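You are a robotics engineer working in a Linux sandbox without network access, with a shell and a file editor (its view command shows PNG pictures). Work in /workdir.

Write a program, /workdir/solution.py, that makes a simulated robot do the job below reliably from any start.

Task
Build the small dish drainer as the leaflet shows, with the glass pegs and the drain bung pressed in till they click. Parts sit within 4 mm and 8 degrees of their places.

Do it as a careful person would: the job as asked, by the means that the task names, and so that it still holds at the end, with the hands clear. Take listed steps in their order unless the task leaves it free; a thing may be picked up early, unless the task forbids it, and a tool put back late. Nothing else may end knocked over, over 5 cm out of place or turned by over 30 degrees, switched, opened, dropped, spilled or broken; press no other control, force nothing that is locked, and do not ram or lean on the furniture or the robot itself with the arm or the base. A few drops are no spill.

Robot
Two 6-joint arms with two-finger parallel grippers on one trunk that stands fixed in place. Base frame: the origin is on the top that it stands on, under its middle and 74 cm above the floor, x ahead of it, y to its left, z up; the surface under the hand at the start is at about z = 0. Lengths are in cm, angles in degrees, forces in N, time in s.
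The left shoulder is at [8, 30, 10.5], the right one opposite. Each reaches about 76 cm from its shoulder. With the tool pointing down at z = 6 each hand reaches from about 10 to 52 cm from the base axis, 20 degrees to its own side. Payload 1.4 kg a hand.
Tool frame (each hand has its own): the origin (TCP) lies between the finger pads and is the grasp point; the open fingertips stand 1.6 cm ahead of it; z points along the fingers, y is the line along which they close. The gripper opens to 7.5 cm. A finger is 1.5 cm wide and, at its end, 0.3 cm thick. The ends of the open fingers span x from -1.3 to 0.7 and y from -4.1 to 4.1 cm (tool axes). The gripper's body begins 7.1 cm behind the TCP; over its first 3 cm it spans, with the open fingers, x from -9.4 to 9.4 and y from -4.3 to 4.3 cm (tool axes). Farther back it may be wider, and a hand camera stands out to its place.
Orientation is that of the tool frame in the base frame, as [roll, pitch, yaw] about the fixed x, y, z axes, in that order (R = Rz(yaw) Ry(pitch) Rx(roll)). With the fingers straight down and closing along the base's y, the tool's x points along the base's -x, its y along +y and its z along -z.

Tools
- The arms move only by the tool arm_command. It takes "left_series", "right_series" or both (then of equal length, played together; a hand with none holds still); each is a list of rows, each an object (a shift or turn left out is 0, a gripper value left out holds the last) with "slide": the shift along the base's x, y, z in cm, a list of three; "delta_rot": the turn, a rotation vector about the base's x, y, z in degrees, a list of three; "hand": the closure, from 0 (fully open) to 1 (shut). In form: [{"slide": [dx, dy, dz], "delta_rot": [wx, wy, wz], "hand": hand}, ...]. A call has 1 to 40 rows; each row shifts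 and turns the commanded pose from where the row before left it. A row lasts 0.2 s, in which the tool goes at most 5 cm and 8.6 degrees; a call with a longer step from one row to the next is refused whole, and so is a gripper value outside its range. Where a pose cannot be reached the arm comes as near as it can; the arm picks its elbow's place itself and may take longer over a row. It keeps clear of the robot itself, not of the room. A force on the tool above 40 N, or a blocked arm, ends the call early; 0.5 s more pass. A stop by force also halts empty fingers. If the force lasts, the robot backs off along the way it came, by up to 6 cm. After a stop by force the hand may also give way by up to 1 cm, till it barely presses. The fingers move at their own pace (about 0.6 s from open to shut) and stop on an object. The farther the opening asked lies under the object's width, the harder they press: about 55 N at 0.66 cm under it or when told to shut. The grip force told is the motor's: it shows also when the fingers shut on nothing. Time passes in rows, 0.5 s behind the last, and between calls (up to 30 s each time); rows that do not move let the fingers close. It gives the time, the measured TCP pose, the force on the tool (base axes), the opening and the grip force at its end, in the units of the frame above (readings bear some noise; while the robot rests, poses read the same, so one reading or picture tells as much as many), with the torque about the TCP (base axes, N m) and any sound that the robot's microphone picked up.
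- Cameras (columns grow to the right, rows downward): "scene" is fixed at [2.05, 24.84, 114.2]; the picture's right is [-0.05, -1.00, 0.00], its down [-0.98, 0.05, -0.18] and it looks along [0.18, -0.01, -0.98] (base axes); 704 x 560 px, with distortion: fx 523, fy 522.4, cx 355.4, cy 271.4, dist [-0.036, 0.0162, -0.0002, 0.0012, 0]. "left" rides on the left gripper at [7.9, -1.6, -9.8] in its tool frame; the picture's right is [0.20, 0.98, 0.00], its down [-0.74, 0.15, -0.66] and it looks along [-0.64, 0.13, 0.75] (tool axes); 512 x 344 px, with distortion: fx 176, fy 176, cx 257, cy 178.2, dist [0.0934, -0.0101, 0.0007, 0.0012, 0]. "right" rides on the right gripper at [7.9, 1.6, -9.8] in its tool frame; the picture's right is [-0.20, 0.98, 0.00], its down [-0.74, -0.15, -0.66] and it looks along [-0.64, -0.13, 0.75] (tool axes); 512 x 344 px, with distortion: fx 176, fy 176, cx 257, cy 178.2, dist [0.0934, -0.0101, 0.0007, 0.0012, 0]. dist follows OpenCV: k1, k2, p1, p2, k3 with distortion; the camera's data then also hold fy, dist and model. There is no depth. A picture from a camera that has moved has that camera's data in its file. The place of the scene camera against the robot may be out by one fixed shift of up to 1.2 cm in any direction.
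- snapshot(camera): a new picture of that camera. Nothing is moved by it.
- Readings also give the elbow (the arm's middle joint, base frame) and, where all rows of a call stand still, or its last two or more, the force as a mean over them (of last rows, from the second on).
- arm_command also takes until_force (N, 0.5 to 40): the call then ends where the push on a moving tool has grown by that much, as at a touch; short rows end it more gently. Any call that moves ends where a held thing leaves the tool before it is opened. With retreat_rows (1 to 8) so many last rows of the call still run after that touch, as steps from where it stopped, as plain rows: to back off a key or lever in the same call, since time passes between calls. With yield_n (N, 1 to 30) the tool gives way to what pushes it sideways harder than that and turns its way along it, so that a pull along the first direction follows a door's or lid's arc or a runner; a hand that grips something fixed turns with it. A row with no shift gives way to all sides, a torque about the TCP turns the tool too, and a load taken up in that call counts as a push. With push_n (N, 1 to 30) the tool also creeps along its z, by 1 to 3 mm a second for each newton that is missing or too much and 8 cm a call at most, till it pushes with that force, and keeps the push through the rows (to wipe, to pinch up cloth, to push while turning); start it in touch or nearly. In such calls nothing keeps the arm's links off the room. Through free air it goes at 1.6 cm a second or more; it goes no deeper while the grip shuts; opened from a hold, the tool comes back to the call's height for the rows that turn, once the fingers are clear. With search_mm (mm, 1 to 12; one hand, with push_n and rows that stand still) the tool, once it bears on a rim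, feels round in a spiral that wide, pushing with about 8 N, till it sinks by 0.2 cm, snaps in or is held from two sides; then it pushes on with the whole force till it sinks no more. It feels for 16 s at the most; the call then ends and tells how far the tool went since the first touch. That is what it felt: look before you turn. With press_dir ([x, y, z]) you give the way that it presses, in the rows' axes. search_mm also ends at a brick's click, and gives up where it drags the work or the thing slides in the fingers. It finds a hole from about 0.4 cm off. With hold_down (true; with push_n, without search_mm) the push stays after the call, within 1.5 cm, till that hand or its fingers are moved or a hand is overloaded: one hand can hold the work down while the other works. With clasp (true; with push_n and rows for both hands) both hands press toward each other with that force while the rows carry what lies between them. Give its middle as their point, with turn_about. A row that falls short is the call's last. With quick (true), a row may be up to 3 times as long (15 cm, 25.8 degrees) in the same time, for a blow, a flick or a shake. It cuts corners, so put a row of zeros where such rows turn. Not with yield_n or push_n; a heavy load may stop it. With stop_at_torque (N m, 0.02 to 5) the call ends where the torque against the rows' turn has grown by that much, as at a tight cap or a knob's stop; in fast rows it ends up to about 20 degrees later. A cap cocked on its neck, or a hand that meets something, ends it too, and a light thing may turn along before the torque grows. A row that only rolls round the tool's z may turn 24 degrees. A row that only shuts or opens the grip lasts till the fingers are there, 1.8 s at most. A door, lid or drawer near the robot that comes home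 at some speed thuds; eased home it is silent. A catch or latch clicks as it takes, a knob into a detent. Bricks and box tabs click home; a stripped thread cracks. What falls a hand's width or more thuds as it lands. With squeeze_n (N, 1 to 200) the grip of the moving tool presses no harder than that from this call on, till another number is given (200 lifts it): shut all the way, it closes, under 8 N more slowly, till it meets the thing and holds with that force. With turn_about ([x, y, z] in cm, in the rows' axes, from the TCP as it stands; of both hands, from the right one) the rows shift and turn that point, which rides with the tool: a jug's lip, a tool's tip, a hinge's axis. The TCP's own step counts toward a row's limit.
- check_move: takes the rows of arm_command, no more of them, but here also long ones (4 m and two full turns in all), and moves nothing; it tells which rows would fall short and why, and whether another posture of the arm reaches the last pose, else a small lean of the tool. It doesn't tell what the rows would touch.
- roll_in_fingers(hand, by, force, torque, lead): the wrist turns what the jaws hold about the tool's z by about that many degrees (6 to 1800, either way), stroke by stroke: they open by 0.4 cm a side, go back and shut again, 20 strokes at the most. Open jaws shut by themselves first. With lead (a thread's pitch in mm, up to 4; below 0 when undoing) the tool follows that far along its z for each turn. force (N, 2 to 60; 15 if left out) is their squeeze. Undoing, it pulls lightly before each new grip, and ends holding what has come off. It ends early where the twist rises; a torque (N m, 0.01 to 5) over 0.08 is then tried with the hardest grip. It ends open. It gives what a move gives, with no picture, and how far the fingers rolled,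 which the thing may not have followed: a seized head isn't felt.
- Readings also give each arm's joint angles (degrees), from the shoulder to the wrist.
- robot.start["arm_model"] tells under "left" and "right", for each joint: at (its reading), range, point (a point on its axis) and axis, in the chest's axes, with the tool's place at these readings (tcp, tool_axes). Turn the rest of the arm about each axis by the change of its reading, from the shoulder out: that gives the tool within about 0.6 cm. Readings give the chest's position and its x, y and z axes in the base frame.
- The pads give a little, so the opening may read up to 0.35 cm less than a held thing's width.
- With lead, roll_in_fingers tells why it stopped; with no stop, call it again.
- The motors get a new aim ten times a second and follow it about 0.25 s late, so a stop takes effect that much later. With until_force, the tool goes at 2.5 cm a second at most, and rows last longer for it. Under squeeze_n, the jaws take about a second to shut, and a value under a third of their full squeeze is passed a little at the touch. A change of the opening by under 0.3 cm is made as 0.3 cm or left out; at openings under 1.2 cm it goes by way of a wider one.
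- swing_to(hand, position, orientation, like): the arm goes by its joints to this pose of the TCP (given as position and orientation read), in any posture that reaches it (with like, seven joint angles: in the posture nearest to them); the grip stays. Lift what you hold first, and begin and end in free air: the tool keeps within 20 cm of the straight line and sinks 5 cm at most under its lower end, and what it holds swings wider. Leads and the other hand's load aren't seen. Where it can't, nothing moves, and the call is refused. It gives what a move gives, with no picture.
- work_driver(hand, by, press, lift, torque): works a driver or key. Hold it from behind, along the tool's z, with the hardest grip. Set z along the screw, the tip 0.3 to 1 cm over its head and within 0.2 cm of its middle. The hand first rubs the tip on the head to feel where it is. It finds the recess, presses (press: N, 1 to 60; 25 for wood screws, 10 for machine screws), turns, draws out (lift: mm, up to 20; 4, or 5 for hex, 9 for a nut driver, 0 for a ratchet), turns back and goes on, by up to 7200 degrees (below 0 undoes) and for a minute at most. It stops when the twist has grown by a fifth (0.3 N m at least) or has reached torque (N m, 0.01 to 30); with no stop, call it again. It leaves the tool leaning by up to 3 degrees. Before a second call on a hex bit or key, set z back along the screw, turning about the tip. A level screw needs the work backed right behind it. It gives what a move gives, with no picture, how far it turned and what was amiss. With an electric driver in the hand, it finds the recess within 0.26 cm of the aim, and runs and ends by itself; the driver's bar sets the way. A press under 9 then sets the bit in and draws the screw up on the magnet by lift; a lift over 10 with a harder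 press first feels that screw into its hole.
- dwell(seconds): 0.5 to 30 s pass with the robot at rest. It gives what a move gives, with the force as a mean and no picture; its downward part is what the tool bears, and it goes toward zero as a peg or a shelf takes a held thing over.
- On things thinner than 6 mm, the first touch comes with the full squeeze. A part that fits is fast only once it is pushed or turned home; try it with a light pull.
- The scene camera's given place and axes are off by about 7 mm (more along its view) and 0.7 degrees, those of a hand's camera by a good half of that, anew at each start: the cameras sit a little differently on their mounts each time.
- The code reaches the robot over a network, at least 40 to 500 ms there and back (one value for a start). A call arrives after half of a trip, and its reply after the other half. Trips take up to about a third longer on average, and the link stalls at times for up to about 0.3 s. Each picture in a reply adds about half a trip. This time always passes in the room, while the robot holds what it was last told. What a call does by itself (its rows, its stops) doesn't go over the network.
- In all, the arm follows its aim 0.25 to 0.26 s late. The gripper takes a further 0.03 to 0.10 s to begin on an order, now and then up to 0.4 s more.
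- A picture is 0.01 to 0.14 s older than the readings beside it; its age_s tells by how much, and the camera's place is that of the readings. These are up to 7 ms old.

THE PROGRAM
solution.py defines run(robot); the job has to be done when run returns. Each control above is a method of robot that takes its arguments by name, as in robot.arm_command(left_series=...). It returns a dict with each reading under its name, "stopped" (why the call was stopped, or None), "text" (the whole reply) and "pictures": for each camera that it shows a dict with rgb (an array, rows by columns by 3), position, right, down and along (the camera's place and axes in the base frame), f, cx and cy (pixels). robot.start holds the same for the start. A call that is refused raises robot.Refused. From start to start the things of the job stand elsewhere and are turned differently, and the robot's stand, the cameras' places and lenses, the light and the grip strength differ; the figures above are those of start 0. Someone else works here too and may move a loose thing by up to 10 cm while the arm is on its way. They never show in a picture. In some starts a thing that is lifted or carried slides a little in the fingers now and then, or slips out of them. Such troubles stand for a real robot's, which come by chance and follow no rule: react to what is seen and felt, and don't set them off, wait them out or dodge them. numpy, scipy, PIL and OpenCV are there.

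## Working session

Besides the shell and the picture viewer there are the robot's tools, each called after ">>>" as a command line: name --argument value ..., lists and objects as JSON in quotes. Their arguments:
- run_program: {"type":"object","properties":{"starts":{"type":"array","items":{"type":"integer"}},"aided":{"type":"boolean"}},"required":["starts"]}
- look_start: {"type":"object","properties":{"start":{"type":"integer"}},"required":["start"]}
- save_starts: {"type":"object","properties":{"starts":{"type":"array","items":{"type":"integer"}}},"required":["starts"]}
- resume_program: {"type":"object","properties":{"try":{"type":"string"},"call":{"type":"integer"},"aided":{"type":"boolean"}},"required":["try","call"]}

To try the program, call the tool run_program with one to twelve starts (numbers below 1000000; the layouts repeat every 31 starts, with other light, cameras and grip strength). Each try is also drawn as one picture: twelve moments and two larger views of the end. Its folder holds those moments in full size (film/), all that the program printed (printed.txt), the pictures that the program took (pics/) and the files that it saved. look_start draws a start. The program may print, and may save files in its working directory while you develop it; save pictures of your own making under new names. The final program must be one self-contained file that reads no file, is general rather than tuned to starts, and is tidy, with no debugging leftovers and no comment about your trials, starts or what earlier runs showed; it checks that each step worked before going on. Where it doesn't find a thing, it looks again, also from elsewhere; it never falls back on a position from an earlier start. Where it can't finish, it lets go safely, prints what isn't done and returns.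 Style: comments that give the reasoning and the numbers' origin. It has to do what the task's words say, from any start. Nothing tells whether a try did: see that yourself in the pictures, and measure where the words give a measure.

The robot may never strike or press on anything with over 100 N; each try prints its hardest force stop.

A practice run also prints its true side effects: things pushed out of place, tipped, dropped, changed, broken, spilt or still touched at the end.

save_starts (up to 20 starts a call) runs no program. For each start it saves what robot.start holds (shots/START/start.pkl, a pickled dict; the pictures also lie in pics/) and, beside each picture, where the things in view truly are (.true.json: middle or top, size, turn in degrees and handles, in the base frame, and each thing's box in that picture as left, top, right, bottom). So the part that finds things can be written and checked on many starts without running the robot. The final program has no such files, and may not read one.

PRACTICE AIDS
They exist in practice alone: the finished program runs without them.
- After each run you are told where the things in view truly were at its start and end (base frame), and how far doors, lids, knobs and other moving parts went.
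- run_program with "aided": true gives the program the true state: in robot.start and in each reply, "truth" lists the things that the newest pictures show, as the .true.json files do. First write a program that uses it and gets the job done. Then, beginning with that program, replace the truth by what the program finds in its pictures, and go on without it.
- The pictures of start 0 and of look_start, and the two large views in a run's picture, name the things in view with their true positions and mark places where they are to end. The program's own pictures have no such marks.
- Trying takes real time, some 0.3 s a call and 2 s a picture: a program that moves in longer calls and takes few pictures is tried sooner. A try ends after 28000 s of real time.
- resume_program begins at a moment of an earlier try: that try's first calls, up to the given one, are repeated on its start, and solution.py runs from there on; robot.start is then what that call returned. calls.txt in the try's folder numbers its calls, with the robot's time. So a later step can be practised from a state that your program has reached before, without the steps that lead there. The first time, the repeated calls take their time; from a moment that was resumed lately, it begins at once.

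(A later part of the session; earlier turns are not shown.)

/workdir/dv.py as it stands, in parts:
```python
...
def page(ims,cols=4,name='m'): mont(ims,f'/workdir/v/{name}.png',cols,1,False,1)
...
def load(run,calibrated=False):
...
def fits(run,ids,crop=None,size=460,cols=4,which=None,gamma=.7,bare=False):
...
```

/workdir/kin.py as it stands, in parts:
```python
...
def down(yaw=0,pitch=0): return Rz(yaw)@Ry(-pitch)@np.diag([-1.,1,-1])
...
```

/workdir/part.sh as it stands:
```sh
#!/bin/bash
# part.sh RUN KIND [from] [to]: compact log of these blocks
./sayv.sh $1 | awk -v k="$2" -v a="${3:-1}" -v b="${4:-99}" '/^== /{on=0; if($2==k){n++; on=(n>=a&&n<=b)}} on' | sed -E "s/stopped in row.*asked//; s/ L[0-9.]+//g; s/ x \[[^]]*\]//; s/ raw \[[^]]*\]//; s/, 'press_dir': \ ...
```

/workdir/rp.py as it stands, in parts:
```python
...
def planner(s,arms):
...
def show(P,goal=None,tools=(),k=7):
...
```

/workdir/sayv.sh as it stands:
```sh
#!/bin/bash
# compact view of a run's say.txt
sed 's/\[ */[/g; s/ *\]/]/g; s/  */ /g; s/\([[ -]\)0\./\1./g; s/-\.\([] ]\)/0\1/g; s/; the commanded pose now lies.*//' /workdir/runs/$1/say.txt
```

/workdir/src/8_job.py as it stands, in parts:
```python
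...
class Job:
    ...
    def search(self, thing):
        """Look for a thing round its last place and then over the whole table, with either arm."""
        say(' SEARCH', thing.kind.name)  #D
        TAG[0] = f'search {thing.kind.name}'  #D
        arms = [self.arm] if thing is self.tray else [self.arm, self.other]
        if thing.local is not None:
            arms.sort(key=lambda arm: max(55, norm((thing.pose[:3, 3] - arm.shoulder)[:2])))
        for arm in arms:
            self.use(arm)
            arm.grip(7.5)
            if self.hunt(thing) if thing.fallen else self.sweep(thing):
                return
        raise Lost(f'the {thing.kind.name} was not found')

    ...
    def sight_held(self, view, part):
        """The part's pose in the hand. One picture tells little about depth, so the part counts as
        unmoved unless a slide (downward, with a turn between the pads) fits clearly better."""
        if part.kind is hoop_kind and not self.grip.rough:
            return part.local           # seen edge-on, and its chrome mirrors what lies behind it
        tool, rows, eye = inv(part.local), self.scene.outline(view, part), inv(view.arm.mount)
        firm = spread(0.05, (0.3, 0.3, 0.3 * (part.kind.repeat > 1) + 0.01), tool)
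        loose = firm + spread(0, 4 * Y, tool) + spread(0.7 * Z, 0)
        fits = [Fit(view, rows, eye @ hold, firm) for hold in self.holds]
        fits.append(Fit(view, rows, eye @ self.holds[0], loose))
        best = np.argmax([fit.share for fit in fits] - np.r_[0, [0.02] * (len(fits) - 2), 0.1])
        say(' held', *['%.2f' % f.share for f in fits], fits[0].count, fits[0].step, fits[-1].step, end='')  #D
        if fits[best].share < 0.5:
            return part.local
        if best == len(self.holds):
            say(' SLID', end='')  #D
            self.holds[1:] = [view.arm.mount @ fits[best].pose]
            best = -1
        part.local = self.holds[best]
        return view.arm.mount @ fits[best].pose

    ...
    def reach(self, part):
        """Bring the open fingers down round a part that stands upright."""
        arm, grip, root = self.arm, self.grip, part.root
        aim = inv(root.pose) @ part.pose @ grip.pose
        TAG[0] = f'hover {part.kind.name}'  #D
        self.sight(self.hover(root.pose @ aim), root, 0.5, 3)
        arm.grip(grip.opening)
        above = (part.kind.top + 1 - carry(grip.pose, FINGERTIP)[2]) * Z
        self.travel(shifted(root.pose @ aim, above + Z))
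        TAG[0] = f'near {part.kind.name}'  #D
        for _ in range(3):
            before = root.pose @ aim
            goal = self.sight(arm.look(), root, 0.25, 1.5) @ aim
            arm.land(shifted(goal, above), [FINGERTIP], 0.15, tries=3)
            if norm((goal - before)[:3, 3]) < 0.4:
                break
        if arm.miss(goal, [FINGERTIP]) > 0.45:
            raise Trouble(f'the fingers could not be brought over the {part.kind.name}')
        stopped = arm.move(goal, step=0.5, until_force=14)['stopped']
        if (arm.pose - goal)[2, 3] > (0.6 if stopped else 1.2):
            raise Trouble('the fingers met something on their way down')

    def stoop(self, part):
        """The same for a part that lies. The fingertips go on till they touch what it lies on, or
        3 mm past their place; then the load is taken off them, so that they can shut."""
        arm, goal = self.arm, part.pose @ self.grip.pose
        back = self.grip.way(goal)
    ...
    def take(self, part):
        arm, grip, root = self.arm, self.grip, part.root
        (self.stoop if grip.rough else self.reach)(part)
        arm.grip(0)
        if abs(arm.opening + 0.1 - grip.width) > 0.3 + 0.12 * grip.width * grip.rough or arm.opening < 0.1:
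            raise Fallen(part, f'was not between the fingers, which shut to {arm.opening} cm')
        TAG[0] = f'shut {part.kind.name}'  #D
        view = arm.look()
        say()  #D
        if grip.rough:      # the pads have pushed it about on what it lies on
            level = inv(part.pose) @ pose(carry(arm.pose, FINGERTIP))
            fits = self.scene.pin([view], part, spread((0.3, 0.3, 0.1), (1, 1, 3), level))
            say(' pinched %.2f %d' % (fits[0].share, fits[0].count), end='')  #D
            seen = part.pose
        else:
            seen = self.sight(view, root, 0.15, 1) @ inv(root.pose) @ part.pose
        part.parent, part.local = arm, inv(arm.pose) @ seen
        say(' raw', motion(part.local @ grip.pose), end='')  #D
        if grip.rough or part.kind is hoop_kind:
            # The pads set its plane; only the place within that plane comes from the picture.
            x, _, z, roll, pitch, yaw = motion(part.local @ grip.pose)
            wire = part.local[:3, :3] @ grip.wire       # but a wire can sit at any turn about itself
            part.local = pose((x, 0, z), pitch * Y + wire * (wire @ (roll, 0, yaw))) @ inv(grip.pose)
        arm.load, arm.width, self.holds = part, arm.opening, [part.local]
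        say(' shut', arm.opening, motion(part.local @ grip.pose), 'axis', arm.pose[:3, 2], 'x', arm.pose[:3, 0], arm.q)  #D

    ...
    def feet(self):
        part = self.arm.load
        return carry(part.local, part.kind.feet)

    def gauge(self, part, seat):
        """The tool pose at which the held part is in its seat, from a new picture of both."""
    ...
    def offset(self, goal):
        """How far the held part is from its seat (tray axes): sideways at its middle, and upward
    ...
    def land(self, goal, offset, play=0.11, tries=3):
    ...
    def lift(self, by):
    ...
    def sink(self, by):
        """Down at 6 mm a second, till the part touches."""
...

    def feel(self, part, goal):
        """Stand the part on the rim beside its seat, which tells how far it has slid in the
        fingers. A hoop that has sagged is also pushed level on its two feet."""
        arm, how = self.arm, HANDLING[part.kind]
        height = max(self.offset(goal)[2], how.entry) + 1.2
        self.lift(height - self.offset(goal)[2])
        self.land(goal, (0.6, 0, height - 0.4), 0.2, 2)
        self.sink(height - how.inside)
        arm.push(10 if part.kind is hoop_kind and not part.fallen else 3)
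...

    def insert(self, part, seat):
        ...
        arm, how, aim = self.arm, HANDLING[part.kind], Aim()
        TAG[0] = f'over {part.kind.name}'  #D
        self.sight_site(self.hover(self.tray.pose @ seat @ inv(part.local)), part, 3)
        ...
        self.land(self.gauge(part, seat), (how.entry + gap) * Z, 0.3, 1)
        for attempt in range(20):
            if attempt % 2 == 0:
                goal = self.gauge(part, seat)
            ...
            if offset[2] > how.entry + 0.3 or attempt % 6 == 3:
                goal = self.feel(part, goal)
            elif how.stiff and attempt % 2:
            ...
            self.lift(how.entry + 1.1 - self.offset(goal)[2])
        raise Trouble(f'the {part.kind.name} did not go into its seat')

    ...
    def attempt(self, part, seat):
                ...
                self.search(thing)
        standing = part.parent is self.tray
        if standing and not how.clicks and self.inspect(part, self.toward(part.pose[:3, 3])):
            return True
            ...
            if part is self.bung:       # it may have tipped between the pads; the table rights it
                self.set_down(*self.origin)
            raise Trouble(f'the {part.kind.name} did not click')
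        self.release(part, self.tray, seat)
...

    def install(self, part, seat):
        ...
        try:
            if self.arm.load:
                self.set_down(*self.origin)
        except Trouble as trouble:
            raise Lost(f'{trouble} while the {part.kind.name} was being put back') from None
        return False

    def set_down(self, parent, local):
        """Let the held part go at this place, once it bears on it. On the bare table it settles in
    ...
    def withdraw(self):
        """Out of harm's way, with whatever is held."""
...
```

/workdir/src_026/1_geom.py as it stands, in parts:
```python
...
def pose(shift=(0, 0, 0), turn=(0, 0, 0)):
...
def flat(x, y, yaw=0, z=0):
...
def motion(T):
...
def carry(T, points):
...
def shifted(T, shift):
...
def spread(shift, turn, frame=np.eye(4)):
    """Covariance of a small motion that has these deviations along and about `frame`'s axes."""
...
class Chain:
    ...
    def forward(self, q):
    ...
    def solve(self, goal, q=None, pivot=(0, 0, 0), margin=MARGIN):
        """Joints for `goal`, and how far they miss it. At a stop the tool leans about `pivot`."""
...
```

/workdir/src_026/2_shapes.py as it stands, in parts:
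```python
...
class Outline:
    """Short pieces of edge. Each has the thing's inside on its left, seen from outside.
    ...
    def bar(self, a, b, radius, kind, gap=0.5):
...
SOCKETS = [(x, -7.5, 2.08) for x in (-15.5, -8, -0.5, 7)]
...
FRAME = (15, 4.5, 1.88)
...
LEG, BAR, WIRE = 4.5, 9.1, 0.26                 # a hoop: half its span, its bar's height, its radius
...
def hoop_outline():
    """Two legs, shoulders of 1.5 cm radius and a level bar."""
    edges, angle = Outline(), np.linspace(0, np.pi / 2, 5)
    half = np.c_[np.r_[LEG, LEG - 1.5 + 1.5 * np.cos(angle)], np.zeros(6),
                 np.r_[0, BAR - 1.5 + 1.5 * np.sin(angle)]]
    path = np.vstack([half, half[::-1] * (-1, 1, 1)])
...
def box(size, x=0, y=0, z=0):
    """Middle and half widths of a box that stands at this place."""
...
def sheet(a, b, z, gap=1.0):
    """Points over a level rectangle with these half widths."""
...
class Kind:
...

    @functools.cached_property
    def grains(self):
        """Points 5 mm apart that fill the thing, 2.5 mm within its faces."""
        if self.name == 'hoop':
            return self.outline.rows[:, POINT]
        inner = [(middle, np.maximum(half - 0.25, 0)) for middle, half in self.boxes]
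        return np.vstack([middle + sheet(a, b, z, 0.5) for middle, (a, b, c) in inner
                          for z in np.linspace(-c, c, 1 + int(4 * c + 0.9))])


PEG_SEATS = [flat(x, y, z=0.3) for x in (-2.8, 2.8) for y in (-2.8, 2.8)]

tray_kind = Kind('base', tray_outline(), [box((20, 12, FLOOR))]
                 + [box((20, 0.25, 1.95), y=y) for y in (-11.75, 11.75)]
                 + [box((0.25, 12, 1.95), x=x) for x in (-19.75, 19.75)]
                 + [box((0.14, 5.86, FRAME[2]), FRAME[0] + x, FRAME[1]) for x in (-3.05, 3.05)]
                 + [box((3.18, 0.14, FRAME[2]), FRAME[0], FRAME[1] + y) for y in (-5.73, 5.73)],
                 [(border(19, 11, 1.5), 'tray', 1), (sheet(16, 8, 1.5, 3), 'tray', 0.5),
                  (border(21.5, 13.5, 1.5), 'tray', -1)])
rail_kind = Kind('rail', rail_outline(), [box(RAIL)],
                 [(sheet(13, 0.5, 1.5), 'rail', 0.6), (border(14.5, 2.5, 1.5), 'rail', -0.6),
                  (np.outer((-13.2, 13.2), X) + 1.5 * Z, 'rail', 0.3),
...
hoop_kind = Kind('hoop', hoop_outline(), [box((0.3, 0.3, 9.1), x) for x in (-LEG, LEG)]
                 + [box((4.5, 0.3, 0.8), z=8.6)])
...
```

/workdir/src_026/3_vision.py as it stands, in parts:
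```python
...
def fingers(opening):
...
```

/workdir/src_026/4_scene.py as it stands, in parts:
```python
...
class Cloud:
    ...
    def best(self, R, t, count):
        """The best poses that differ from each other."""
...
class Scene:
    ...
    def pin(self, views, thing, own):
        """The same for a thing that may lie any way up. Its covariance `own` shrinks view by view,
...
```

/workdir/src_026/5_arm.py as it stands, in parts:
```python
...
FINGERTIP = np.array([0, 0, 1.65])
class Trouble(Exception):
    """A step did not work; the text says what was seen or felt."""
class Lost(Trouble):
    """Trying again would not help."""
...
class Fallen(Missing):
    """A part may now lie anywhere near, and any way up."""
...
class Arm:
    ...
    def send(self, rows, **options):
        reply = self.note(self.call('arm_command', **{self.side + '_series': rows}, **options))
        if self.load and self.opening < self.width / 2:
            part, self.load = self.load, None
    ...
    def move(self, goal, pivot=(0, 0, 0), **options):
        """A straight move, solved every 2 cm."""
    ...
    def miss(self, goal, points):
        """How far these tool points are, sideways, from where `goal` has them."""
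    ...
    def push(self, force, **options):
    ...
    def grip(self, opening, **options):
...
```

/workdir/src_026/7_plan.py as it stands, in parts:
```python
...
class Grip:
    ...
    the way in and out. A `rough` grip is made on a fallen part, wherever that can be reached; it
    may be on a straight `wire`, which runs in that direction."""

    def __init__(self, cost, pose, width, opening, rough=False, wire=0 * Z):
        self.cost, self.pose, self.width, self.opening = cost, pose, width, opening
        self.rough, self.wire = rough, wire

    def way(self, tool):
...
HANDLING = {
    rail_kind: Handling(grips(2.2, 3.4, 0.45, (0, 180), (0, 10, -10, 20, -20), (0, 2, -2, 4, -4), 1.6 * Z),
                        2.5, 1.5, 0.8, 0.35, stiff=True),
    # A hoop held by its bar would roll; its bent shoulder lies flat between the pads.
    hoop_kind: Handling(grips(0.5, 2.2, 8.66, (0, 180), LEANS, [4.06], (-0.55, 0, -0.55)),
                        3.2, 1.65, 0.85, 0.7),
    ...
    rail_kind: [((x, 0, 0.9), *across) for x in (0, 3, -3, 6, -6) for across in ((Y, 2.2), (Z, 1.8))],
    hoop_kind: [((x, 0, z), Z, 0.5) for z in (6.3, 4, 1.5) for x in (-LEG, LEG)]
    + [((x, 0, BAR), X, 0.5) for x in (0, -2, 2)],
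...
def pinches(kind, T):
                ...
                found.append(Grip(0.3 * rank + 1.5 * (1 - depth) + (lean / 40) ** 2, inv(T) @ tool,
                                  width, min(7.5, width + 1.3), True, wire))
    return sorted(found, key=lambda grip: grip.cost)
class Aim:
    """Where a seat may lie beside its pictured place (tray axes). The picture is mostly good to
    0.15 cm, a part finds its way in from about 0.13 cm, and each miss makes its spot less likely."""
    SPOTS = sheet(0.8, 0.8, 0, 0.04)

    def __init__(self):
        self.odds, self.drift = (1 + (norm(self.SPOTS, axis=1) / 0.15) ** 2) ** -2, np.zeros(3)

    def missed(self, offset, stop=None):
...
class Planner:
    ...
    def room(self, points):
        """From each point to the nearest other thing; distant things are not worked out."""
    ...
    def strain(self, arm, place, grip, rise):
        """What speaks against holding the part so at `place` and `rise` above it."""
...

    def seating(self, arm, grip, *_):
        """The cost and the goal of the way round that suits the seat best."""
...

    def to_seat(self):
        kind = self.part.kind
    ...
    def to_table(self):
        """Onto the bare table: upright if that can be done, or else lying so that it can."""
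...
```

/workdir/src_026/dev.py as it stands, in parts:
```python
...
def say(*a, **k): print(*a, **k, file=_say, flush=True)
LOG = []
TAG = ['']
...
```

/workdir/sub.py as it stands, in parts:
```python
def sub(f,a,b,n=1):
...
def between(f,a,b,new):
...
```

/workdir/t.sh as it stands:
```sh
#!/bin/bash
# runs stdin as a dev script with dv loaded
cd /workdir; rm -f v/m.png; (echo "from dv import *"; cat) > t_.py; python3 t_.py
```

```bash
cd /workdir; ./sayv.sh 026_start111 | awk '/^== peg/{on=1} on' | sed -E "s/stopped in row.*asked//; s/ x \[[^]]*\]//; s/ raw \[[^]]*\]//; s/, 'press_dir': \[0, 0, -1\]//" | grep -v "push_n\|until_force': [45]}" | grep -v "PECK\|DOWN" | cut -c1-330 | head -50
```

```text
== peg 0 430
 v111 peg stand .98 321 [-.05 -.2 .12 -.23 .34 -.06] v112 peg stand .99 318 [-.13 -.07 .14 -.18 .29 .09] L1.08 L0.51 >440 t863 l p [28.79 -2.57 13.8] z [.03 -.04 -1.] F [1.6 -2. 1.] op 3.21 ['left hand out of reach, approached as far as the arm can: row 2 (row 2: joint 4 at its end (1 is at the shoulder); short by .8 cm and 1.0 
 L0.64
TROUBLE the fingers could not be brought over the peg
== peg 1 442
 v113 peg stand .98 246 [-.1 -.14 .13 -.28 .33 .22] v114 peg stand .99 299 [-.06 -.14 .11 -.31 .21 .07] L0.97 L1.01 >452 t880 l p [29.35 -2.35 13.69] z [.03 -.04 -1.] F [1.7 -.8 -.1] op 3.21 ['left hand out of reach, approached as far as the arm can: row 2 (row 2: joint 4 at its end (1 is at the shoulder); short by .7 cm and 1.0
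 L0.75
TROUBLE the fingers could not be brought over the peg
== peg 2 454
 v115 peg stand .99 336 [-.23 -.13 .2 -.31 .42 -.42] v116 peg stand 1.00 323 [-.25 -.01 .12 -.05 .43 -.12] L0.28 L0.65 L0.25
 v117 peg stand .51 301 [-.08 1.05 .18 .94 .5 -5.73]
TROUBLE the peg stand is not at its place
== peg 3 469
 SEARCH peg stand
 v119 peg stand .86 352 [-.3 .02 .17 -.44 .42 -.68] v120 peg stand .84 317 [-.16 -.12 .13 -.2 .36 .03] L1.19 L0.43 >482 t923 l p [27.06 -1.71 14.01] z [.02 -.03 -1.] F [.6 .1 -1.6] op 3.21 ['left hand out of reach, approached as far as the arm can: row 2 (row 2: joint 4 at its end (1 is at the shoulder); short by .7 cm and 1.0 d
 L0.29
 v121 peg stand .81 275 [-.14 0 .19 .02 .32 -.44] shut 1.3 [-1.61 .67 .34 -1.06 -3.36 .11] axis [-.03 .05 -1.] [56.99 33.26 65.51 78.5 89.79 -24.92]
 v122 base .98 283 [.34 .31 .04 .41 -.37 -.19]
 v123 base .99 320 [.19 -.1 -.08 .27 -.08 -.11] held .61 .53 36 [-.08 .12 0 .31 .2 .02] [-.04 .15 .15 .38 -.01 .02] off [-.13 -.31 4.17 -.89 -.24 1.2]
 L0.41 v124 base .99 319 [-.03 -.03 -.07 .23 .08 -.07] held .42 .69 36 [-.07 .16 -.01 .39 .15 .02] [-.37 .05 -.82 -.26 1.88 .06] SLID off [-.39 .53 1.9 .73 1.63 .31]
== peg 0 500
 v125 peg stand .97 232 [-.34 -.08 .08 -.11 .37 1.58] v126 peg stand .99 236 [-.07 -.2 .05 -.25 .33 .12] L0.30 L0.08
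 v127 peg stand .91 172 [-.23 0 .24 -.21 .58 -.92] shut 1.32 [.11 -.07 .01 .15 .31 .87] axis [.01 -.01 -1.] [44.56 23.98 79.92 69.51 89.76 24.27]
 v128 base .96 213 [.85 .08 -.44 -.33 -.79 -.64]
 v129 base .99 334 [-.27 -.14 -.09 .25 -.13 .28] held .88 .89 56 [.07 .02 -.04 -.11 -.09 .] [.07 -.03 -.15 -.25 -.1 .] off [.09 .16 4.11 -.04 -1.04 .05]
 L0.29 v130 base .97 318 [-.27 0 -.1 .28 -.05 .41] held .88 .86 56 [.09 .03 -.04 -.06 -.15 .] [.09 -.01 -.13 -.05 -.13 .] off [-.43 .13 2.75 .69 .35 .2]
== peg 0 528
 v131 peg stand .98 205 [-.24 -.43 .13 -.37 .16 -.16] v132 peg stand .99 169 [-.09 -.19 .17 -.31 .16 .21] L1.89 L0.48 >538 t1034 l p [33.3 -2.87 13.28] z [.1 -.09 -.99] F [-1.3 1.7 -2.8] op 3.21 ['left hand out of reach, approached as far as the arm can: row 1 (row 1: joint 4 at its end (1 is at the shoulder); short by .5 cm and
 L0.32
TROUBLE the peg was not between the fingers, which shut to .0 cm
== peg 1 542
 SEARCH peg
 TRACE v133 [33.02 -2.7 5.6] 280/0.98 [33.5 -3.4 5.4] [.06 -.08 .99] 280/0.98 [33.6 -3.5 5.4] [.06 -.08 1.] 225/0.98 [33.6 -3.5 5.4] [.06 -.08 1.]
 HOME peg stand [-.25 -.26 -.15 4.18 -4.19 -.18]
 v140 peg stand .91 158 [-.29 .02 .12 -.22 .33 .09] v141 peg stand .88 168 [-.12 -.13 .17 -.31 .26 -.01] L2.10 >566 t1082 l p [33.66 -2.81 14.31] z [.1 -.14 -.99] F [3. -3.8 .2] op 3.21 ['left hand out of reach, approached as far as the arm can: row 4 (row 4: joint 4 at its end (1 is at the shoulder); short by .7 cm and 1.0 degr
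 L0.79 >567 t1083 l p [33.45 -2.34 14.42] z [.1 -.13 -.99] F [2.4 -2.5 .6] op 3.21 ['left hand out of reach, approached as far as the arm can: row 1 (row 1: joint 4 at its end (1 is at the shoulder); short by .4 cm and 1.0 degrees)']
 L0.75
TROUBLE the fingers could not be brought over the peg
== peg 2 569
 v142 peg stand .73 215 [.16 -.1 .24 -.41 .11 .13] v143 peg stand .67 177 [-.18 -.16 .22 -.45 0 -.31] L1.65 >578 t1096 l p [33.6 -3.08 14.22] z [.14 -.09 -.99] F [3.3 -3.4 .6] op 3.21 ['left hand out of reach, approached as far as the arm can: row 3 (row 3: joint 4 at its end (1 is at the shoulder); short by .8 cm and 1.0 degree
 L0.85 >579 t1097 l p [33.22 -2.7 14.35] z [.14 -.08 -.99] F [2.7 -3.3 .1] op 3.21 ['left hand out of reach, approached as far as the arm can: row 1 (row 1: joint 4 at its end (1 is at the shoulder); short by .4 cm and 1.0 degrees)']
 L0.40
TROUBLE the peg was not between the fingers, which shut to .0 cm
== peg 3 583
 SEARCH peg
 TRACE v144 [32.83 -2.77 5.6] 279/0.98 [33.6 -3.5 5.4] [.06 -.08 1.] 274/0.98 [33.6 -3.5 5.3] [.06 -.08 1.] 224/0.98 [33.6 -3.5 5.4] [.06 -.08 1.]
 LIES [33.59 -3.47 5.41] [.06 -.08 1.] sink -1.00
 v151 peg .93 67 [.03 .23 .1 .11 -.16 -.02] v152 peg .96 68 [.07 .04 .21 .07 -.15 0] L3.71 >607 t1146 l p [33.98 -3.66 13.61] z [.11 -.14 -.98] F [2.7 -3.3 .] op 3.17 ['left hand out of reach, approached as far as the arm can: row 4 (row 4: joint 4 at its end (1 is at the shoulder); short by .7 cm and 2.0 degrees)']
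 L0.46 >608 t1147 l p [33.63 -2.94 13.85] z [.1 -.13 -.99] F [2.1 -3.4 .3] op 3.17 ['left hand out of reach, approached as far as the arm can: row 1 (row 1: joint 4 at its end (1 is at the shoulder); short by .5 cm and 1.0 degrees)']
 L0.84
```

```bash
cd /workdir; for r in $(ls runs | grep "^02[36]"); do echo "$r $(grep -o 'joint [0-9] at its end\|would meet[a-z ]*' runs/$r/say.txt | sort | uniq -c | tr -s ' \n' ' ')"; done; grep "out of reach" runs/026_start111/say.txt | head -3 | cut -c1-400;  W=210 ./part.sh 026_start108 hoop 3 3 | grep -v "^ >" | tail -12
./t.sh <<'E'
r,arms,view,L=load('026_start108',True)
for i in list(range(33,40))+[47,56,57]:
    e=L[i]; t=e['truth']
    th=t['things'] if isinstance(t,dict) else t
    hs=[h for h in th if 'hoop' in h['name']]
    m=[(T@pose((0,0,4.7)))[:3,3] for n,T,_,p in e['things'] if p=='arm']
    print(i,e['tag'],[(h['centre'],h['yaw'],h['tilt'],h['foot_top_z']) for h in hs if h['centre'][2]>5.7],m)
print(arms['left'].chain.low,arms['left'].chain.high)
r,arms,view,L=load('026_start111',True)
for i in list(range(111,122)):
    e=L[i]; t=e['truth']
    th=t['things'] if isinstance(t,dict) else t
    print(i,e['tag'],e['q'],[(h['centre'],h['tilt']) for h in th if 'peg' in h['name']])
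print(e['offsets'])
E
```

```text
023_start33 
023_start34 
023_start37 
023_start38 
023_start41  1 joint 4 at its end 
023_start44 
023_start47 
023_start51 
023_start52 
023_start53 
023_start57 
023_start61 
026_start102 
026_start104 
026_start107 
026_start108 
026_start110 
026_start111  17 joint 4 at its end 
026_start112 
026_start116 
026_start117  1 joint 4 at its end 
026_start118 
026_start97 
026_start98 
 v111 peg stand 0.98 321 [-0.05 -0.2   0.12 -0.23  0.34 -0.06] v112 peg stand 0.99 318 [-0.13 -0.07  0.14 -0.18  0.29  0.09] L1.08 L0.51 >440 t863 l p [28.79 -2.57 13.8 ] z [ 0.03 -0.04 -1.  ] F [ 1.6 -2.   1. ] op 3.21   ['left hand out of reach, approached as far as the arm can: row 2 (row 2: joint 4 at its end (1 is at the shoulder); short by 0.8 cm and 1.0 degrees)']
 v113 peg stand 0.98 246 [-0.1  -0.14  0.13 -0.28  0.33  0.22] v114 peg stand 0.99 299 [-0.06 -0.14  0.11 -0.31  0.21  0.07] L0.97 L1.01 >452 t880 l p [29.35 -2.35 13.69] z [ 0.03 -0.04 -1.  ] F [ 1.7 -0.8 -0.1] op 3.21   ['left hand out of reach, approached as far as the arm can: row 2 (row 2: joint 4 at its end (1 is at the shoulder); short by 0.7 cm and 1.0 degrees)']
 v119 peg stand 0.86 352 [-0.3   0.02  0.17 -0.44  0.42 -0.68] v120 peg stand 0.84 317 [-0.16 -0.12  0.13 -0.2   0.36  0.03] L1.19 L0.43 >482 t923 l p [27.06 -1.71 14.01] z [ 0.02 -0.03 -1.  ] F [ 0.6  0.1 -1.6] op 3.21   ['left hand out of reach, approached as far as the arm can: row 2 (row 2: joint 4 at its end (1 is at the shoulder); short by 0.7 cm and 1.0 degrees)']
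 NOTE feel -.03 [-.12 .54 1.57 -.22 .52 .13] [-.5 -.6 7.9]
 v54 base .98 642 [.01 -.02 -.04 -.09 -.03 -.04] site .99 477 [-.01 -.01 .01 .01 .01 .02] off [-.24 .45 2.39 -.32 .8 .1]
 PECK [-.12 -.16] [-.06 -.22 1.59 .13 -.21 -.04] [-2.7 -1. -.3] .5
 PECK [-.15 .24] [-.06 .07 1.63 .02 . .06] [1.3 1.3 3.5] .5
 v55 base .98 644 [.16 .03 -.06 .02 -.16 -.1] site .99 484 [-.01 -.01 .01 . .01 .01] off [-.41 -.28 2.82 -.42 .55 -.07]
 PECK [-.16 .32] [-.16 .25 1.55 .08 .1 -.14] [-1.3 -1.7 -1.5] .5
 PECK [.07 -.12] [.08 -.23 1.65 -.21 -.2 -.03] [-1.8 -1.9 .] .5
 v56 base .98 638 [-.02 -.05 -.05 -.09 -.04 .14] site .99 467 [0 -.01 .01 .01 .01 .02] off [.01 .1 2.7 -.32 .32 -.27]
 PECK [-.24 -.08] [-.12 -.08 1.62 .22 -.09 .07] [.6 .9 2.] .5
 PECK [-.06 .3] [-.07 .42 .48 .1 .21 -.13] [2.4 1.5 .] .5
 DOWN [-.35 -.05 -.1 -.03 .8 -.03]
 v57 base .99 656 [.06 .06 -.02 .02 .02 -.01] placed .72 88 [.03 .02 -.18 .26 -.18 -.59] height -.16
33 near hoop [] []
34 shut hoop [] []
35 over hoop [([28.2, 44.8, 16.8], -89.0, 14, [11.3, 22.3])] [array([28.45, 45.29, 18.71])]
36 align hoop [([32.4, 45.2, 7.8], -91.0, 3, [2.9, 12.8])] [array([33.01, 46.03,  9.67])]
37 align hoop [([32.4, 44.9, 7.3], -90.0, 1, [2.6, 12.1])] [array([32.72, 45.89,  8.9 ])]
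38 align hoop [([32.7, 44.8, 8.5], -95.0, 7, [3.5, 13.5])] [array([32.89, 46.44,  8.06])]
39 align hoop [([32.7, 44.2, 8.3], -95.0, 6, [3.3, 13.3])] [array([33.02, 45.66,  7.87])]
47 over hoop [([27.5, 44.3, 18.5], -91.0, 19, [12.6, 24.4])] [array([27.97, 45.35, 18.39])]
56 align hoop [([32.5, 45.1, 8.4], -92.0, 1, [3.6, 13.2])] [array([32.76, 46.12,  8.14])]
57 placed hoop [] []
[-148.  -88.   29.  -88.    2. -118.] [173. 118. 175.  88. 178. 118.]
111 hover peg [ 55.52  28.15  60.42  79.85  89.68 -38.07] [([31.8, 4.3, 5.6], 0), ([37.4, 4.3, 5.6], 0), ([31.8, -1.3, 5.6], 0), ([37.4, -1.3, 5.6], 0)]
112 near peg [ 56.45  32.84  55.02  81.09  89.99 -36.08] [([31.8, 4.3, 5.6], 0), ([37.4, 4.3, 5.6], 0), ([31.8, -1.3, 5.6], 0), ([37.4, -1.3, 5.6], 0)]
113 hover peg [49.02 26.9  62.09 81.03 88.05 36.19] [([31.8, 4.3, 5.6], 0), ([37.4, 4.3, 5.6], 0), ([31.8, -1.3, 5.6], 0), ([37.4, -1.3, 5.6], 0)]
114 near peg [48.3  31.94 56.4  80.55 88.47 36.53] [([31.8, 4.3, 5.6], 0), ([37.4, 4.3, 5.6], 0), ([31.8, -1.3, 5.6], 0), ([37.4, -1.3, 5.6], 0)]
115 hover peg [ 57.74  25.8   64.2   80.33  92.56 -54.11] [([31.8, 4.3, 5.6], 0), ([37.4, 4.3, 5.6], 0), ([31.8, -1.3, 5.6], 0), ([37.4, -1.3, 5.6], 0)]
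116 near peg [ 57.94  31.14  57.64  80.84  90.59 -54.93] [([31.8, 4.3, 5.6], 0), ([37.4, 4.3, 5.6], 0), ([31.8, -1.3, 5.6], 0), ([37.4, -1.3, 5.6], 0)]
117 shut peg [ 57.94  33.74  66.13  77.04  89.34 -54.58] [([31.2, 4.7, 5.6], 0), ([36.7, 3.9, 5.6], 1), ([30.6, -1.0, 5.6], 4), ([36.2, -1.7, 5.6], 5)]
118 search peg stand [46.85 23.39 67.25 81.4  89.66 -3.84] [([31.2, 4.7, 5.6], 0), ([36.7, 3.8, 5.6], 0), ([30.3, -0.9, 5.6], 0), ([36.2, -1.7, 5.6], 4)]
119 hover peg [ 55.63  26.95  61.58  80.77  89.78 -23.83] [([31.2, 4.7, 5.6], 0), ([36.7, 3.8, 5.6], 0), ([30.3, -0.9, 5.6], 0), ([36.2, -1.7, 5.6], 4)]
120 near peg [ 56.51  30.87  57.78  80.51  89.69 -24.85] [([31.2, 4.7, 5.6], 0), ([36.7, 3.8, 5.6], 0), ([30.3, -0.9, 5.6], 0), ([36.2, -1.7, 5.6], 4)]
121 shut peg [ 56.99  33.26  65.51  78.5   89.79 -24.92] [([31.1, 4.7, 5.6], 0), ([36.6, 3.7, 5.6], 0), ([29.8, -0.9, 5.6], 4), ([35.7, -1.8, 5.6], 0)]
[ 1.26  0.31  0.33  5.69 -0.45  2.82]
```

```bash
cd /workdir; ./t.sh <<'E'
import os
for run in sorted(os.listdir('runs')):
    if run[:3] in('023','026') and os.path.exists(f'runs/{run}/log.pkl'):
        d=pickle.load(open(f'runs/{run}/log.pkl','rb'));L=[e for e in d['log'] if e['side']=='left']
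        q=np.array([e['q'] for e in L]);al=np.array([e['q'][3] for e in L if e['tag'].startswith(('align','near'))])
        print(run,L[-1]['offsets'],'max',np.sort(q[:,3])[-4:],'end',open(f'runs/{run}/say.txt').read().count('at its end'))
E
grep -n "^43[0-9]\|^44[0-2]" runs/026_start111/calls.txt | cut -c1-200; ./sayv.sh 026_start111 | grep -A3 "v115" | cut -c1-300
```

```text
023_start33 [-0.39  0.55 -0.1   2.23 -0.21 -3.63] max [82.3  82.37 84.54 84.76] end 0
023_start34 [ 0.47  0.76 -0.93  0.66  0.08 -0.08] max [81.89 82.23 82.73 85.63] end 0
023_start37 [-0.03 -0.07 -0.7   0.63 -1.26 -0.53] max [81.81 81.9  82.35 85.33] end 0
023_start38 [ 0.32  1.01 -0.99  1.4  -0.92  0.92] max [81.82 82.   82.3  82.67] end 0
023_start41 [-0.57  0.75 -0.62  2.32 -0.37 -3.61] max [82.57 82.74 83.72 83.92] end 1
023_start44 [ 0.89  0.67 -0.71  0.36  1.56  0.01] max [81.75 81.76 82.22 83.71] end 0
023_start47 [ 0.5   0.81 -0.78  1.62  0.4   2.03] max [81.64 81.68 81.7  81.95] end 0
023_start51 [ 0.24  0.28 -0.54 -1.64  2.38  3.48] max [82.92 82.95 83.88 84.9 ] end 0
023_start52 [-0.45  0.7  -0.8   2.71 -1.92 -0.85] max [83.02 83.33 83.68 85.27] end 0
023_start53 [ 0.24  0.89 -0.22  0.97 -2.1   0.3 ] max [81.72 81.82 81.88 85.16] end 0
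023_start57 [-0.03  0.7  -0.78  0.37  0.86 -1.48] max [82.12 82.33 82.62 84.31] end 0
023_start61 [-0.32  0.58 -0.93 -0.41  0.43  0.66] max [82.01 82.73 83.63 85.43] end 0
026_start102 [-0.3   0.38 -0.55  0.88 -1.97  0.41] max [81.82 81.91 82.1  83.19] end 0
026_start104 [-0.82  0.14 -0.75  1.02 -1.73 -1.59] max [81.95 81.97 84.64 85.21] end 0
026_start107 [-0.86  0.37 -0.85  1.69  0.02 -3.05] max [85.89 85.89 85.92 85.97] end 0
026_start108 [-0.23  0.42 -0.3  -0.31  2.37 -2.94] max [81.75 81.99 82.01 85.01] end 0
026_start110 [-0.61  0.31 -0.1  -1.95 -2.21 -0.88] max [82.45 83.95 84.14 85.19] end 0
026_start111 [ 1.26  0.31  0.33  5.69 -0.45  2.82] max [82.51 82.53 83.17 88.58] end 17
026_start112 [ 0.38  1.38 -0.52 -0.16  1.26 -0.28] max [84.02 84.11 84.61 84.91] end 0
026_start116 [-0.03  0.03 -1.11 -1.85 -0.97 -0.5 ] max [81.85 82.3  84.17 85.82] end 0
026_start117 [-1.18  0.2  -0.28  2.02 -0.21 -3.86] max [82.07 82.2  82.36 83.07] end 1
026_start118 [ 0.05  0.39 -0.44  1.22 -0.04 -1.69] max [81.96 82.1  82.11 83.4 ] end 0
026_start97 [ 0.06  0.04 -0.17  2.45 -2.41  4.59] max [82.05 82.24 82.29 83.63] end 0
026_start98 [-0.58  0.8  -0.39  2.77 -1.35 -0.99] max [81.73 81.82 81.89 81.98] end 0
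430:430 850.5 s snapshot
431:431 850.8 s check_move
432:432 850.9 s check_move
433:433 854.5 s arm_command
434:434 854.6 s snapshot
435:435 855.5 s arm_command
436:436 857.3 s arm_command
437:437 857.4 s snapshot
438:438 859.8 s arm_command
439:439 862.4 s arm_command
440:440 863.4 s arm_command
441:441 864.2 s arm_command
442:442 866.0 s arm_command
 v115 peg stand .99 336 [-.23 -.13 .2 -.31 .42 -.42] v116 peg stand 1.00 323 [-.25 -.01 .12 -.05 .43 -.12] L0.28 L0.65 L0.25
 v117 peg stand .51 301 [-.08 1.05 .18 .94 .5 -5.73]
TROUBLE the peg stand is not at its place
== peg 3 469
```

```bash
cd /workdir; ./t.sh <<'E'
d=pickle.load(open('runs/026_start111/log.pkl','rb'))
for i,e in enumerate(d['log']):
    if e['q'][3]>82.2: print(i,e['tag'],e['side'],e['q'],e['offsets'])
print(d['start']['left_joint angles'],d['start']['arm_model']['left']['range'])
E
grep -h "at its end" runs/023_start41/say.txt runs/026_start117/say.txt | cut -c1-500; grep -n "cal " runs/026_start111/say.txt | cut -c1-300; ./sayv.sh 026_start111 | grep -o "L[0-9]*\.[0-9]*" | tr -d L | sort -n | awk '{a[NR]=$1} END{print NR, a[int(NR*.5)], a[int(NR*.8)], a[int(NR*.9)]}'
```

```text
109 align divider left [ 25.78   1.8   83.02  83.17  78.94 -61.82] [ 1.26  0.31  0.33  5.69 -0.45  2.82]
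142 hover peg left [46.89 33.71 51.59 82.53 89.5  25.35] [ 1.26  0.31  0.33  5.69 -0.45  2.82]
155 hover peg left [ 49.63  36.28  46.83  82.42  88.9  -26.9 ] [ 1.26  0.31  0.33  5.69 -0.45  2.82]
158 over peg left [-14.92 -45.88  94.71  88.58  76.84 -58.48] [ 1.26  0.31  0.33  5.69 -0.45  2.82]
164 hover peg left [42.35 31.2  55.81 82.51 88.33  3.13] [ 1.26  0.31  0.33  5.69 -0.45  2.82]
[0.3, 24.4, 0.0, 78.0, 77.1, 89.5, 0.7] [[-148.0, 173.0], [-88.0, 118.0], [0.0, 0.0], [2.0, 175.0], [-88.0, 88.0], [2.0, 178.0], [-118.0, 118.0]]
 >501 t989 l p [14.4  26.89 24.57] z [ 0.66 -0.31 -0.68] F [ 0.5 -0.4  0.2] op 1.3   ['left hand out of reach, approached as far as the arm can: row 26 (row 26: joint 4 at its end (1 is at the shoulder); short by 0.9 cm and 2.0 degrees)']
 >426 t831 l p [14.16 32.97 24.31] z [ 0.69  0.23 -0.68] F [0.5 0.  0.5] op 1.31   ['left hand out of reach, approached as far as the arm can: row 32 (row 32: joint 4 at its end (1 is at the shoulder); short by 1.7 cm and 3.0 degrees)']
1:cal left [0.97 0.98 0.99 0.99 0.99 0.98 1.   1.   0.99 0.91 0.98] [ 1.26  0.31  0.33  5.69 -0.45  2.82] [ 0.   -0.   -0.55  0.09 -0.77 -1.17 -4.12  1.08]
144 0.21 0.48 0.79
```

```bash
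cd /workdir; cat sub.py
python3 - <<'E'
from sub import *
sub(2,'''    """Two legs, shoulders of 1.5 cm radius and a level bar."""
    edges, angle = Outline(), np.linspace(0, np.pi / 2, 5)
    half = np.c_[np.r_[LEG, LEG - 1.5 + 1.5 * np.cos(angle)], np.zeros(6),
                 np.r_[0, BAR - 1.5 + 1.5 * np.sin(angle)]]''','''    """Two legs, shoulders of 2 cm radius and a level bar."""
    edges, angle = Outline(), np.linspace(0, np.pi / 2, 6)
    half = np.c_[np.r_[LEG, LEG - 2 + 2 * np.cos(angle)], np.zeros(7), np.r_[0, BAR - 2 + 2 * np.sin(angle)]]''')
sub(2,'''FRAME[0], FRAME[1] + y) for y in (-5.73, 5.73)],''','''FRAME[0], FRAME[1] + y) for y in (-5.73, 5.73)]
                 + [box((0.85, 0.85, z), x, y) for x, y, z in SOCKETS],''')
sub(5,'''        if self.load and self.opening < self.width / 2:''','''        # A stiff wrist needs its command further ahead, and so has less range than most.
        if 'joint 4 at its end' in reply['text']:
            self.chain.high[3] = max(self.chain.high[3] - 2, self.told.high[3] - 6)
        if self.load and self.opening < self.width / 2:''')
sub(7,'''    may be on a straight `wire`, which runs in that direction."""

    def __init__(self, cost, pose, width, opening, rough=False, wire=0 * Z):
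        self.cost, self.pose, self.width, self.opening = cost, pose, width, opening
        self.rough, self.wire = rough, wire
''','''    may be on a straight `wire`, which runs in that direction, and on the `leg` at that x."""

    def __init__(self, cost, pose, width, opening, rough=False, wire=0 * Z, leg=0):
        self.cost, self.pose, self.width, self.opening = cost, pose, width, opening
        self.rough, self.wire, self.leg = rough, wire, leg
''')
sub(7,"for z in (6.3, 4, 1.5) for x in (-LEG, LEG)]","for z in (4.5, 6, 3, 1.5) for x in (-LEG, LEG)]")
sub(7,"True, wire))","True, wire, point[0] * wire[2]))")
sub(7,'''    """Where a seat may lie beside its pictured place (tray axes). The picture is mostly good to
    0.15 cm, a part finds its way in from about 0.13 cm, and each miss makes its spot less likely."""
    SPOTS = sheet(0.8, 0.8, 0, 0.04)

    def __init__(self):
        self.odds, self.drift = (1 + (norm(self.SPOTS, axis=1) / 0.15) ** 2) ** -2, np.zeros(3)
''','''    """Where a seat may lie beside its pictured place (tray axes), which is mostly good to `doubt`.
    A part finds its way in from about 0.13 cm, and each miss makes its spot less likely."""
    SPOTS = sheet(0.8, 0.8, 0, 0.04)

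    def __init__(self, doubt):
        self.odds, self.drift = (1 + (norm(self.SPOTS, axis=1) / doubt) ** 2) ** -2, np.zeros(3)
''')
between(7,'''    def seating(self''','''    def to_seat(self''','''    @functools.cached_property
    def perches(self):
        """Both legs of a hoop hardly find their holes from a pinch on one. So just that leg goes in,
        and the other is swung clear of the rails onto the floor; the hoop can then be taken as usual."""
        found, grains = {-LEG: [], LEG: []}, hoop_kind.grains
        for leg, goal, yaw in itertools.product(found, self.goals, range(40, 340, 20)):
            T = goal @ flat(leg, 0, yaw) @ flat(-leg, 0)
            if (self.room(carry(T, grains[grains[:, 0] != leg] + 0.9 * Z)).min() > 0.8
                    and self.room(carry(T, [-leg * X])).min() < 0.1):
                found[leg].append(T)
        return found

    def seating(self, arm, grip, *_):
        """The cost and the goal of the way round that suits the seat best. From under a slanted
        hand, the camera would see the tray too flat."""
        rise = HANDLING[self.part.kind].entry + 0.5
        return min(((self.strain(arm, goal, grip, rise) + 6 * ((goal @ grip.pose)[2, 0] < -0.4), goal)
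                    for goal in (self.perches[grip.leg] if grip.leg else self.goals)),
                   key=lambda option: option[0], default=(np.inf, None))

''')
sub(8,'''            arm.grip(7.5)
            if self.hunt''','''            if not arm.load:
                arm.grip(7.5)
            if self.hunt''')
sub(8,'''            arm.land(shifted(goal, above), [FINGERTIP], 0.15, tries=3)
''','''            over = arm.chain.forward(arm.chain.solve(shifted(goal, above), arm.q, FINGERTIP)[0])
            arm.land(over, [FINGERTIP], 0.15, tries=4)
''')
sub(8,'''            raise Trouble('the fingers met something on their way down')
''','''            raise Trouble('the fingers met something on their way down')
        for _ in range(2):
            if arm.miss(goal, [FINGERTIP]) > 0.4:       # they would shove it aside as they shut
                say(' DRIFT %.2f' % arm.miss(goal, [FINGERTIP]), end='')  #D
                arm.move(shifted(goal, (arm.pose - goal)[2, 3] * Z), step=0.5, until_force=10)
''')
sub(8,'''            fits = self.scene.pin([view], part, spread((0.3, 0.3, 0.1), (1, 1, 3), level))
            say(' pinched %.2f %d' % (fits[0].share, fits[0].count), end='')  #D
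''','''            self.scene.pin([view], part, spread((0.3, 0.3, 0.1), (1, 1, 3), level))
            say(' pinched %.2f' % LOG[-1]['fits'][-1]['share'], end='')  #D
''')
sub(8,'''        return carry(part.local, part.kind.feet)

    def gauge''','''        return carry(part.local, [self.grip.leg * X] if self.grip.leg else part.kind.feet)

    def gauge''')
sub(8,"loose = firm + spread(0, 4 * Y, tool) + spread(0.7 * Z, 0)","""loose = (firm + spread(0, 4 * Y, tool) + spread(0.7 * Z, 0)
                 + spread(0, 3 * self.grip.wire, pose(self.grip.leg * X)))""")
between(8,'''    def feel(self''','''        TAG[0] = f'over''','''    def stand(self, part, goal):
        """Stand the part on the rim beside its seat, which tells how far it has slid in the
        fingers. A hoop that has sagged is also pushed level on its two feet."""
        arm, how = self.arm, HANDLING[part.kind]
        height = max(self.offset(goal)[2], how.entry) + 1.2
        self.lift(height - self.offset(goal)[2])
        self.land(goal, (0.6, 0, height - 0.4), 0.2, 2)
        self.sink(height - how.inside)
        if not self.grip.rough:     # a pinch would give
            arm.push(10 if part.kind is hoop_kind else 3)
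        say(' NOTE feel %.2f' % (self.offset(goal)[2] - how.entry), motion(inv(goal @ part.local) @ arm.pose @ part.local), arm.force)  #D
        return self.offset(goal)[2] - how.entry

    def feel(self, part, goal, regrip):
        """The goal, corrected by touch. A hoop that has slid far is held by too little of its bend,
        and rolls; while it stands, the pads can part a little and take it lower down."""
        arm, slid = self.arm, self.stand(part, goal)
        if part.kind is hoop_kind and not self.grip.rough and (slid > 0.6 or regrip and slid > -0.3):
            lower = shifted(arm.pose, -slid * Z)
            arm.push(1)
            arm.grip(1.25)
            arm.move(lower, step=0.5, until_force=10)
            arm.grip(0)
            say(' NOTE regrip', arm.opening, motion(inv(lower) @ arm.pose))  #D
            slid = self.stand(part, goal)
        if abs(slid) > 0.2:
            slide = inv(arm.pose) @ shifted(arm.pose, -slid * Z)
            part.local, goal = slide @ part.local, goal @ inv(slide)
            self.holds = [part.local]
        return goal

    def insert(self, part, seat):
        """Get the part into the mouth of its seat. The arm lands with about as much scatter as
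        the seats have play, so it dips gently, and after a miss tries the next likeliest spot."""
        arm, how, aim = self.arm, HANDLING[part.kind], Aim(0.25 if self.grip.rough else 0.15)
''')
sub(8,"for attempt in range(20):\n            if attempt % 2 == 0:","for attempt in range(24 if self.grip.rough else 48):\n            if attempt % 2 == 0:")
sub(8,"goal = self.feel(part, goal)","goal = self.feel(part, goal, regrip=attempt % 12 == 9)")
sub(8,'''        raise Trouble(f'the {part.kind.name} did not go into its seat')''','''        self.set_down(*self.origin)
        raise Trouble(f'the {part.kind.name} did not go into its seat from this grip')''')
sub(8,'''        standing = part.parent is self.tray
''','''        standing = part.parent is self.tray and norm((part.local - seat)[:2, 3]) < 1
''')
sub(8,'''        try:
            if self.arm.load:
                self.set_down(*self.origin)
        except Trouble as trouble:
            raise Lost(f'{trouble} while the {part.kind.name} was being put back') from None
        return False
''','''        self.free_hand()
        return False

    def free_hand(self):
        """Put back what is held; failing that, lower it till it bears and let go there."""
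        arm = self.arm
        for last in (False, False, True):
            try:
                if arm.load and last:
                    self.sink(arm.load.pose[2, 3] + 1)
                    part, arm.load = arm.load, None
                    raise Fallen(part, 'had to be let go on the way')
                if arm.load:
                    self.set_down(*self.origin)
            except Trouble as trouble:
                print(f'Trouble: {trouble}.')
                self.withdraw()
''')
E
./build.sh src/dev.py; cat rp.py
```

```text
def sub(f,a,b,n=1):
    import glob
    f=glob.glob(f'/workdir/src/{f}_*.py')[0] if isinstance(f,int) else f
    s=open(f).read(); assert a in s,(f,a); assert n==0 or s.count(a)==n,(f,a,s.count(a)); open(f,'w').write(s.replace(a,b))
def between(f,a,b,new):
    import glob
    f=glob.glob(f'/workdir/src/{f}_*.py')[0] if isinstance(f,int) else f
    s=open(f).read(); i=s.index(a); j=s.index(b,i+1) if b else len(s); open(f,'w').write(s[:i]+new+s[j:])
2320 solution.py
# replay of planner / hunt snapshots
from dv import *
import dv,time
dv.say=lambda *a,**k:print(*a,**k)
Arm.obstacles=lambda s,g:''
KINDS={k.name:k for k in globals().values() if isinstance(k,Kind)}
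NAME={'rail':'drainer rail','hoop':'plate hoop','peg':'glass peg','divider':'cup divider','bung':'drain bung','cup':'cutlery cup'}
def scene_of(s):
    scene=Scene();scene.bare=s['bare'].copy()
    for n,T,fallen in s['things']: scene.add(KINDS[n],None,T).fallen=fallen
    return scene,scene.things[s['part']]
def old_snap(run,n,name,seat):
    r,arms,view,L=load(run,True);scene=Scene();tab=L[n]['table']
    for i in range(n):
        if i<11 or L[i]['tag'].startswith('search'):
            v=view(i);v.arm.table=tab;scene.note_table(v)
    for k,T,miss,par in L[11]['things']: scene.bare|=distance(Thing(KINDS[k],None,T),scene.GROUND+.5*Z)<2
    th=L[n]['things'];i=[k for k,t in enumerate(th) if t[0]==name and t[2]][0]
    tray=[t[1] for t in th if t[0]=='base'][0]
    return dict(things=[(t[0],t[1],False) for t in th],part=i,bare=scene.bare,seat=tray@seat,order=[(0,'left'),(3.5,'right')],failed=[],arms={}),arms
def planner(s,arms):
    scene,part=scene_of(s)
    for side,(o,st,q) in s['arms'].items(): arms[side].chain.offsets,arms[side].chain.stand,arms[side].q=o,st,q
    return Planner(scene,[(c,arms[a]) for c,a in s['order']],part,s['seat'],[Grip(0,T,0,0) for T in s['failed']])
def show(P,goal=None,tools=(),k=7):
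    im=np.where(P.strange[...,None]>0,(90,90,160),(200,200,200)).astype(np.uint8)
    im=cv2.resize(im[::-1,::-1],None,fx=k,fy=k,interpolation=cv2.INTER_NEAREST)
    def dots(pts,col,r=1):
        for x,y,_ in pts: cv2.circle(im,(int((99.5-y)*k),int((79.5-x)*k)),r,col,-1)
    for t in P.others: dots(carry(t.pose,t.kind.grains[::3]),(60,60,60),0)
    for T in tools: dots(carry(T,hand_bulk(3)),(200,120,0),0)
    dots(carry(P.part.pose,P.part.kind.grains),(0,0,255))
    if goal is not None: dots(carry(goal,P.part.kind.grains),(0,160,0))
    return im[15*k:85*k,15*k:135*k]
def why(P,n=25):
    part=P.part
    for g in pinches(part.kind,part.pose)[:400]:
        T=part.pose@g.pose;pts=carry(T,hand_bulk(g.opening));c=P.crowding(part.pose,g)
        if pts[:,2].min()>-.1 and n:
            n-=1;near=min(P.others,key=lambda t:distance(t,pts).min());i=distance(near,pts).argmin()
            print('%.1f'%g.cost,T[:3,3].round(1),T[:3,2],'low %.2f'%pts[:,2].min(),near.kind.name,'%.2f'%distance(near,pts).min(),'at z %.1f'%hand_bulk(g.opening)[i,2],'own %.2f'%distance(part,pts).min(),'str',P.on_strange_ground(pts),'%.1f'%c,*['%.1f'%P.strain(a,part.pose,g,2) for _,a in P.arms])
```

```bash
cd /workdir; cat > t_.py <<'E'
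from rp import *
d=pickle.load(open('runs/026_start107/log.pkl','rb'));r,arms,view,L=load('026_start107',True)
ims=[]
for s in d['plans']:
    n,T,f=s['things'][s['part']]
    if n=='hoop' and f:
        t=time.time();P=planner(s,arms);a=P.to_seat();print('direct',bool(a),time.time()-t,{k:len(v) for k,v in P.perches.items()})
        a=a or P.to_table();print(time.time()-t)
        if a: ims.append(show(P,a[2],[P.part.pose@a[1].pose,a[2]@a[1].pose]));print(a[1].leg,a[1].pose[:3,3])
page(ims,2)
E
python3 t_.py
```

```text
direct False 1.4421873092651367 {-4.5: 9, 4.5: 9}
 plan 10.1 left grip 4.7 axis [ 0.47 -0.3  -0.83] to [ 2.   69.7   0.26] [ 0. -1.  0.] [ 0.27  0.   -0.96]
3.0768423080444336
-0.0 [-1.5   1.71  9.11]
 plan 3.0 left grip 2.9 axis [ 0.    0.64 -0.77] to [22.22 36.    0.8 ] [0. 0. 1.] [-0.08  0.76 -0.64]
direct True 0.6081383228302002 {-4.5: 9, 4.5: 9}
0.6081573963165283
-4.5 [-4.55  1.51  6.58]
```

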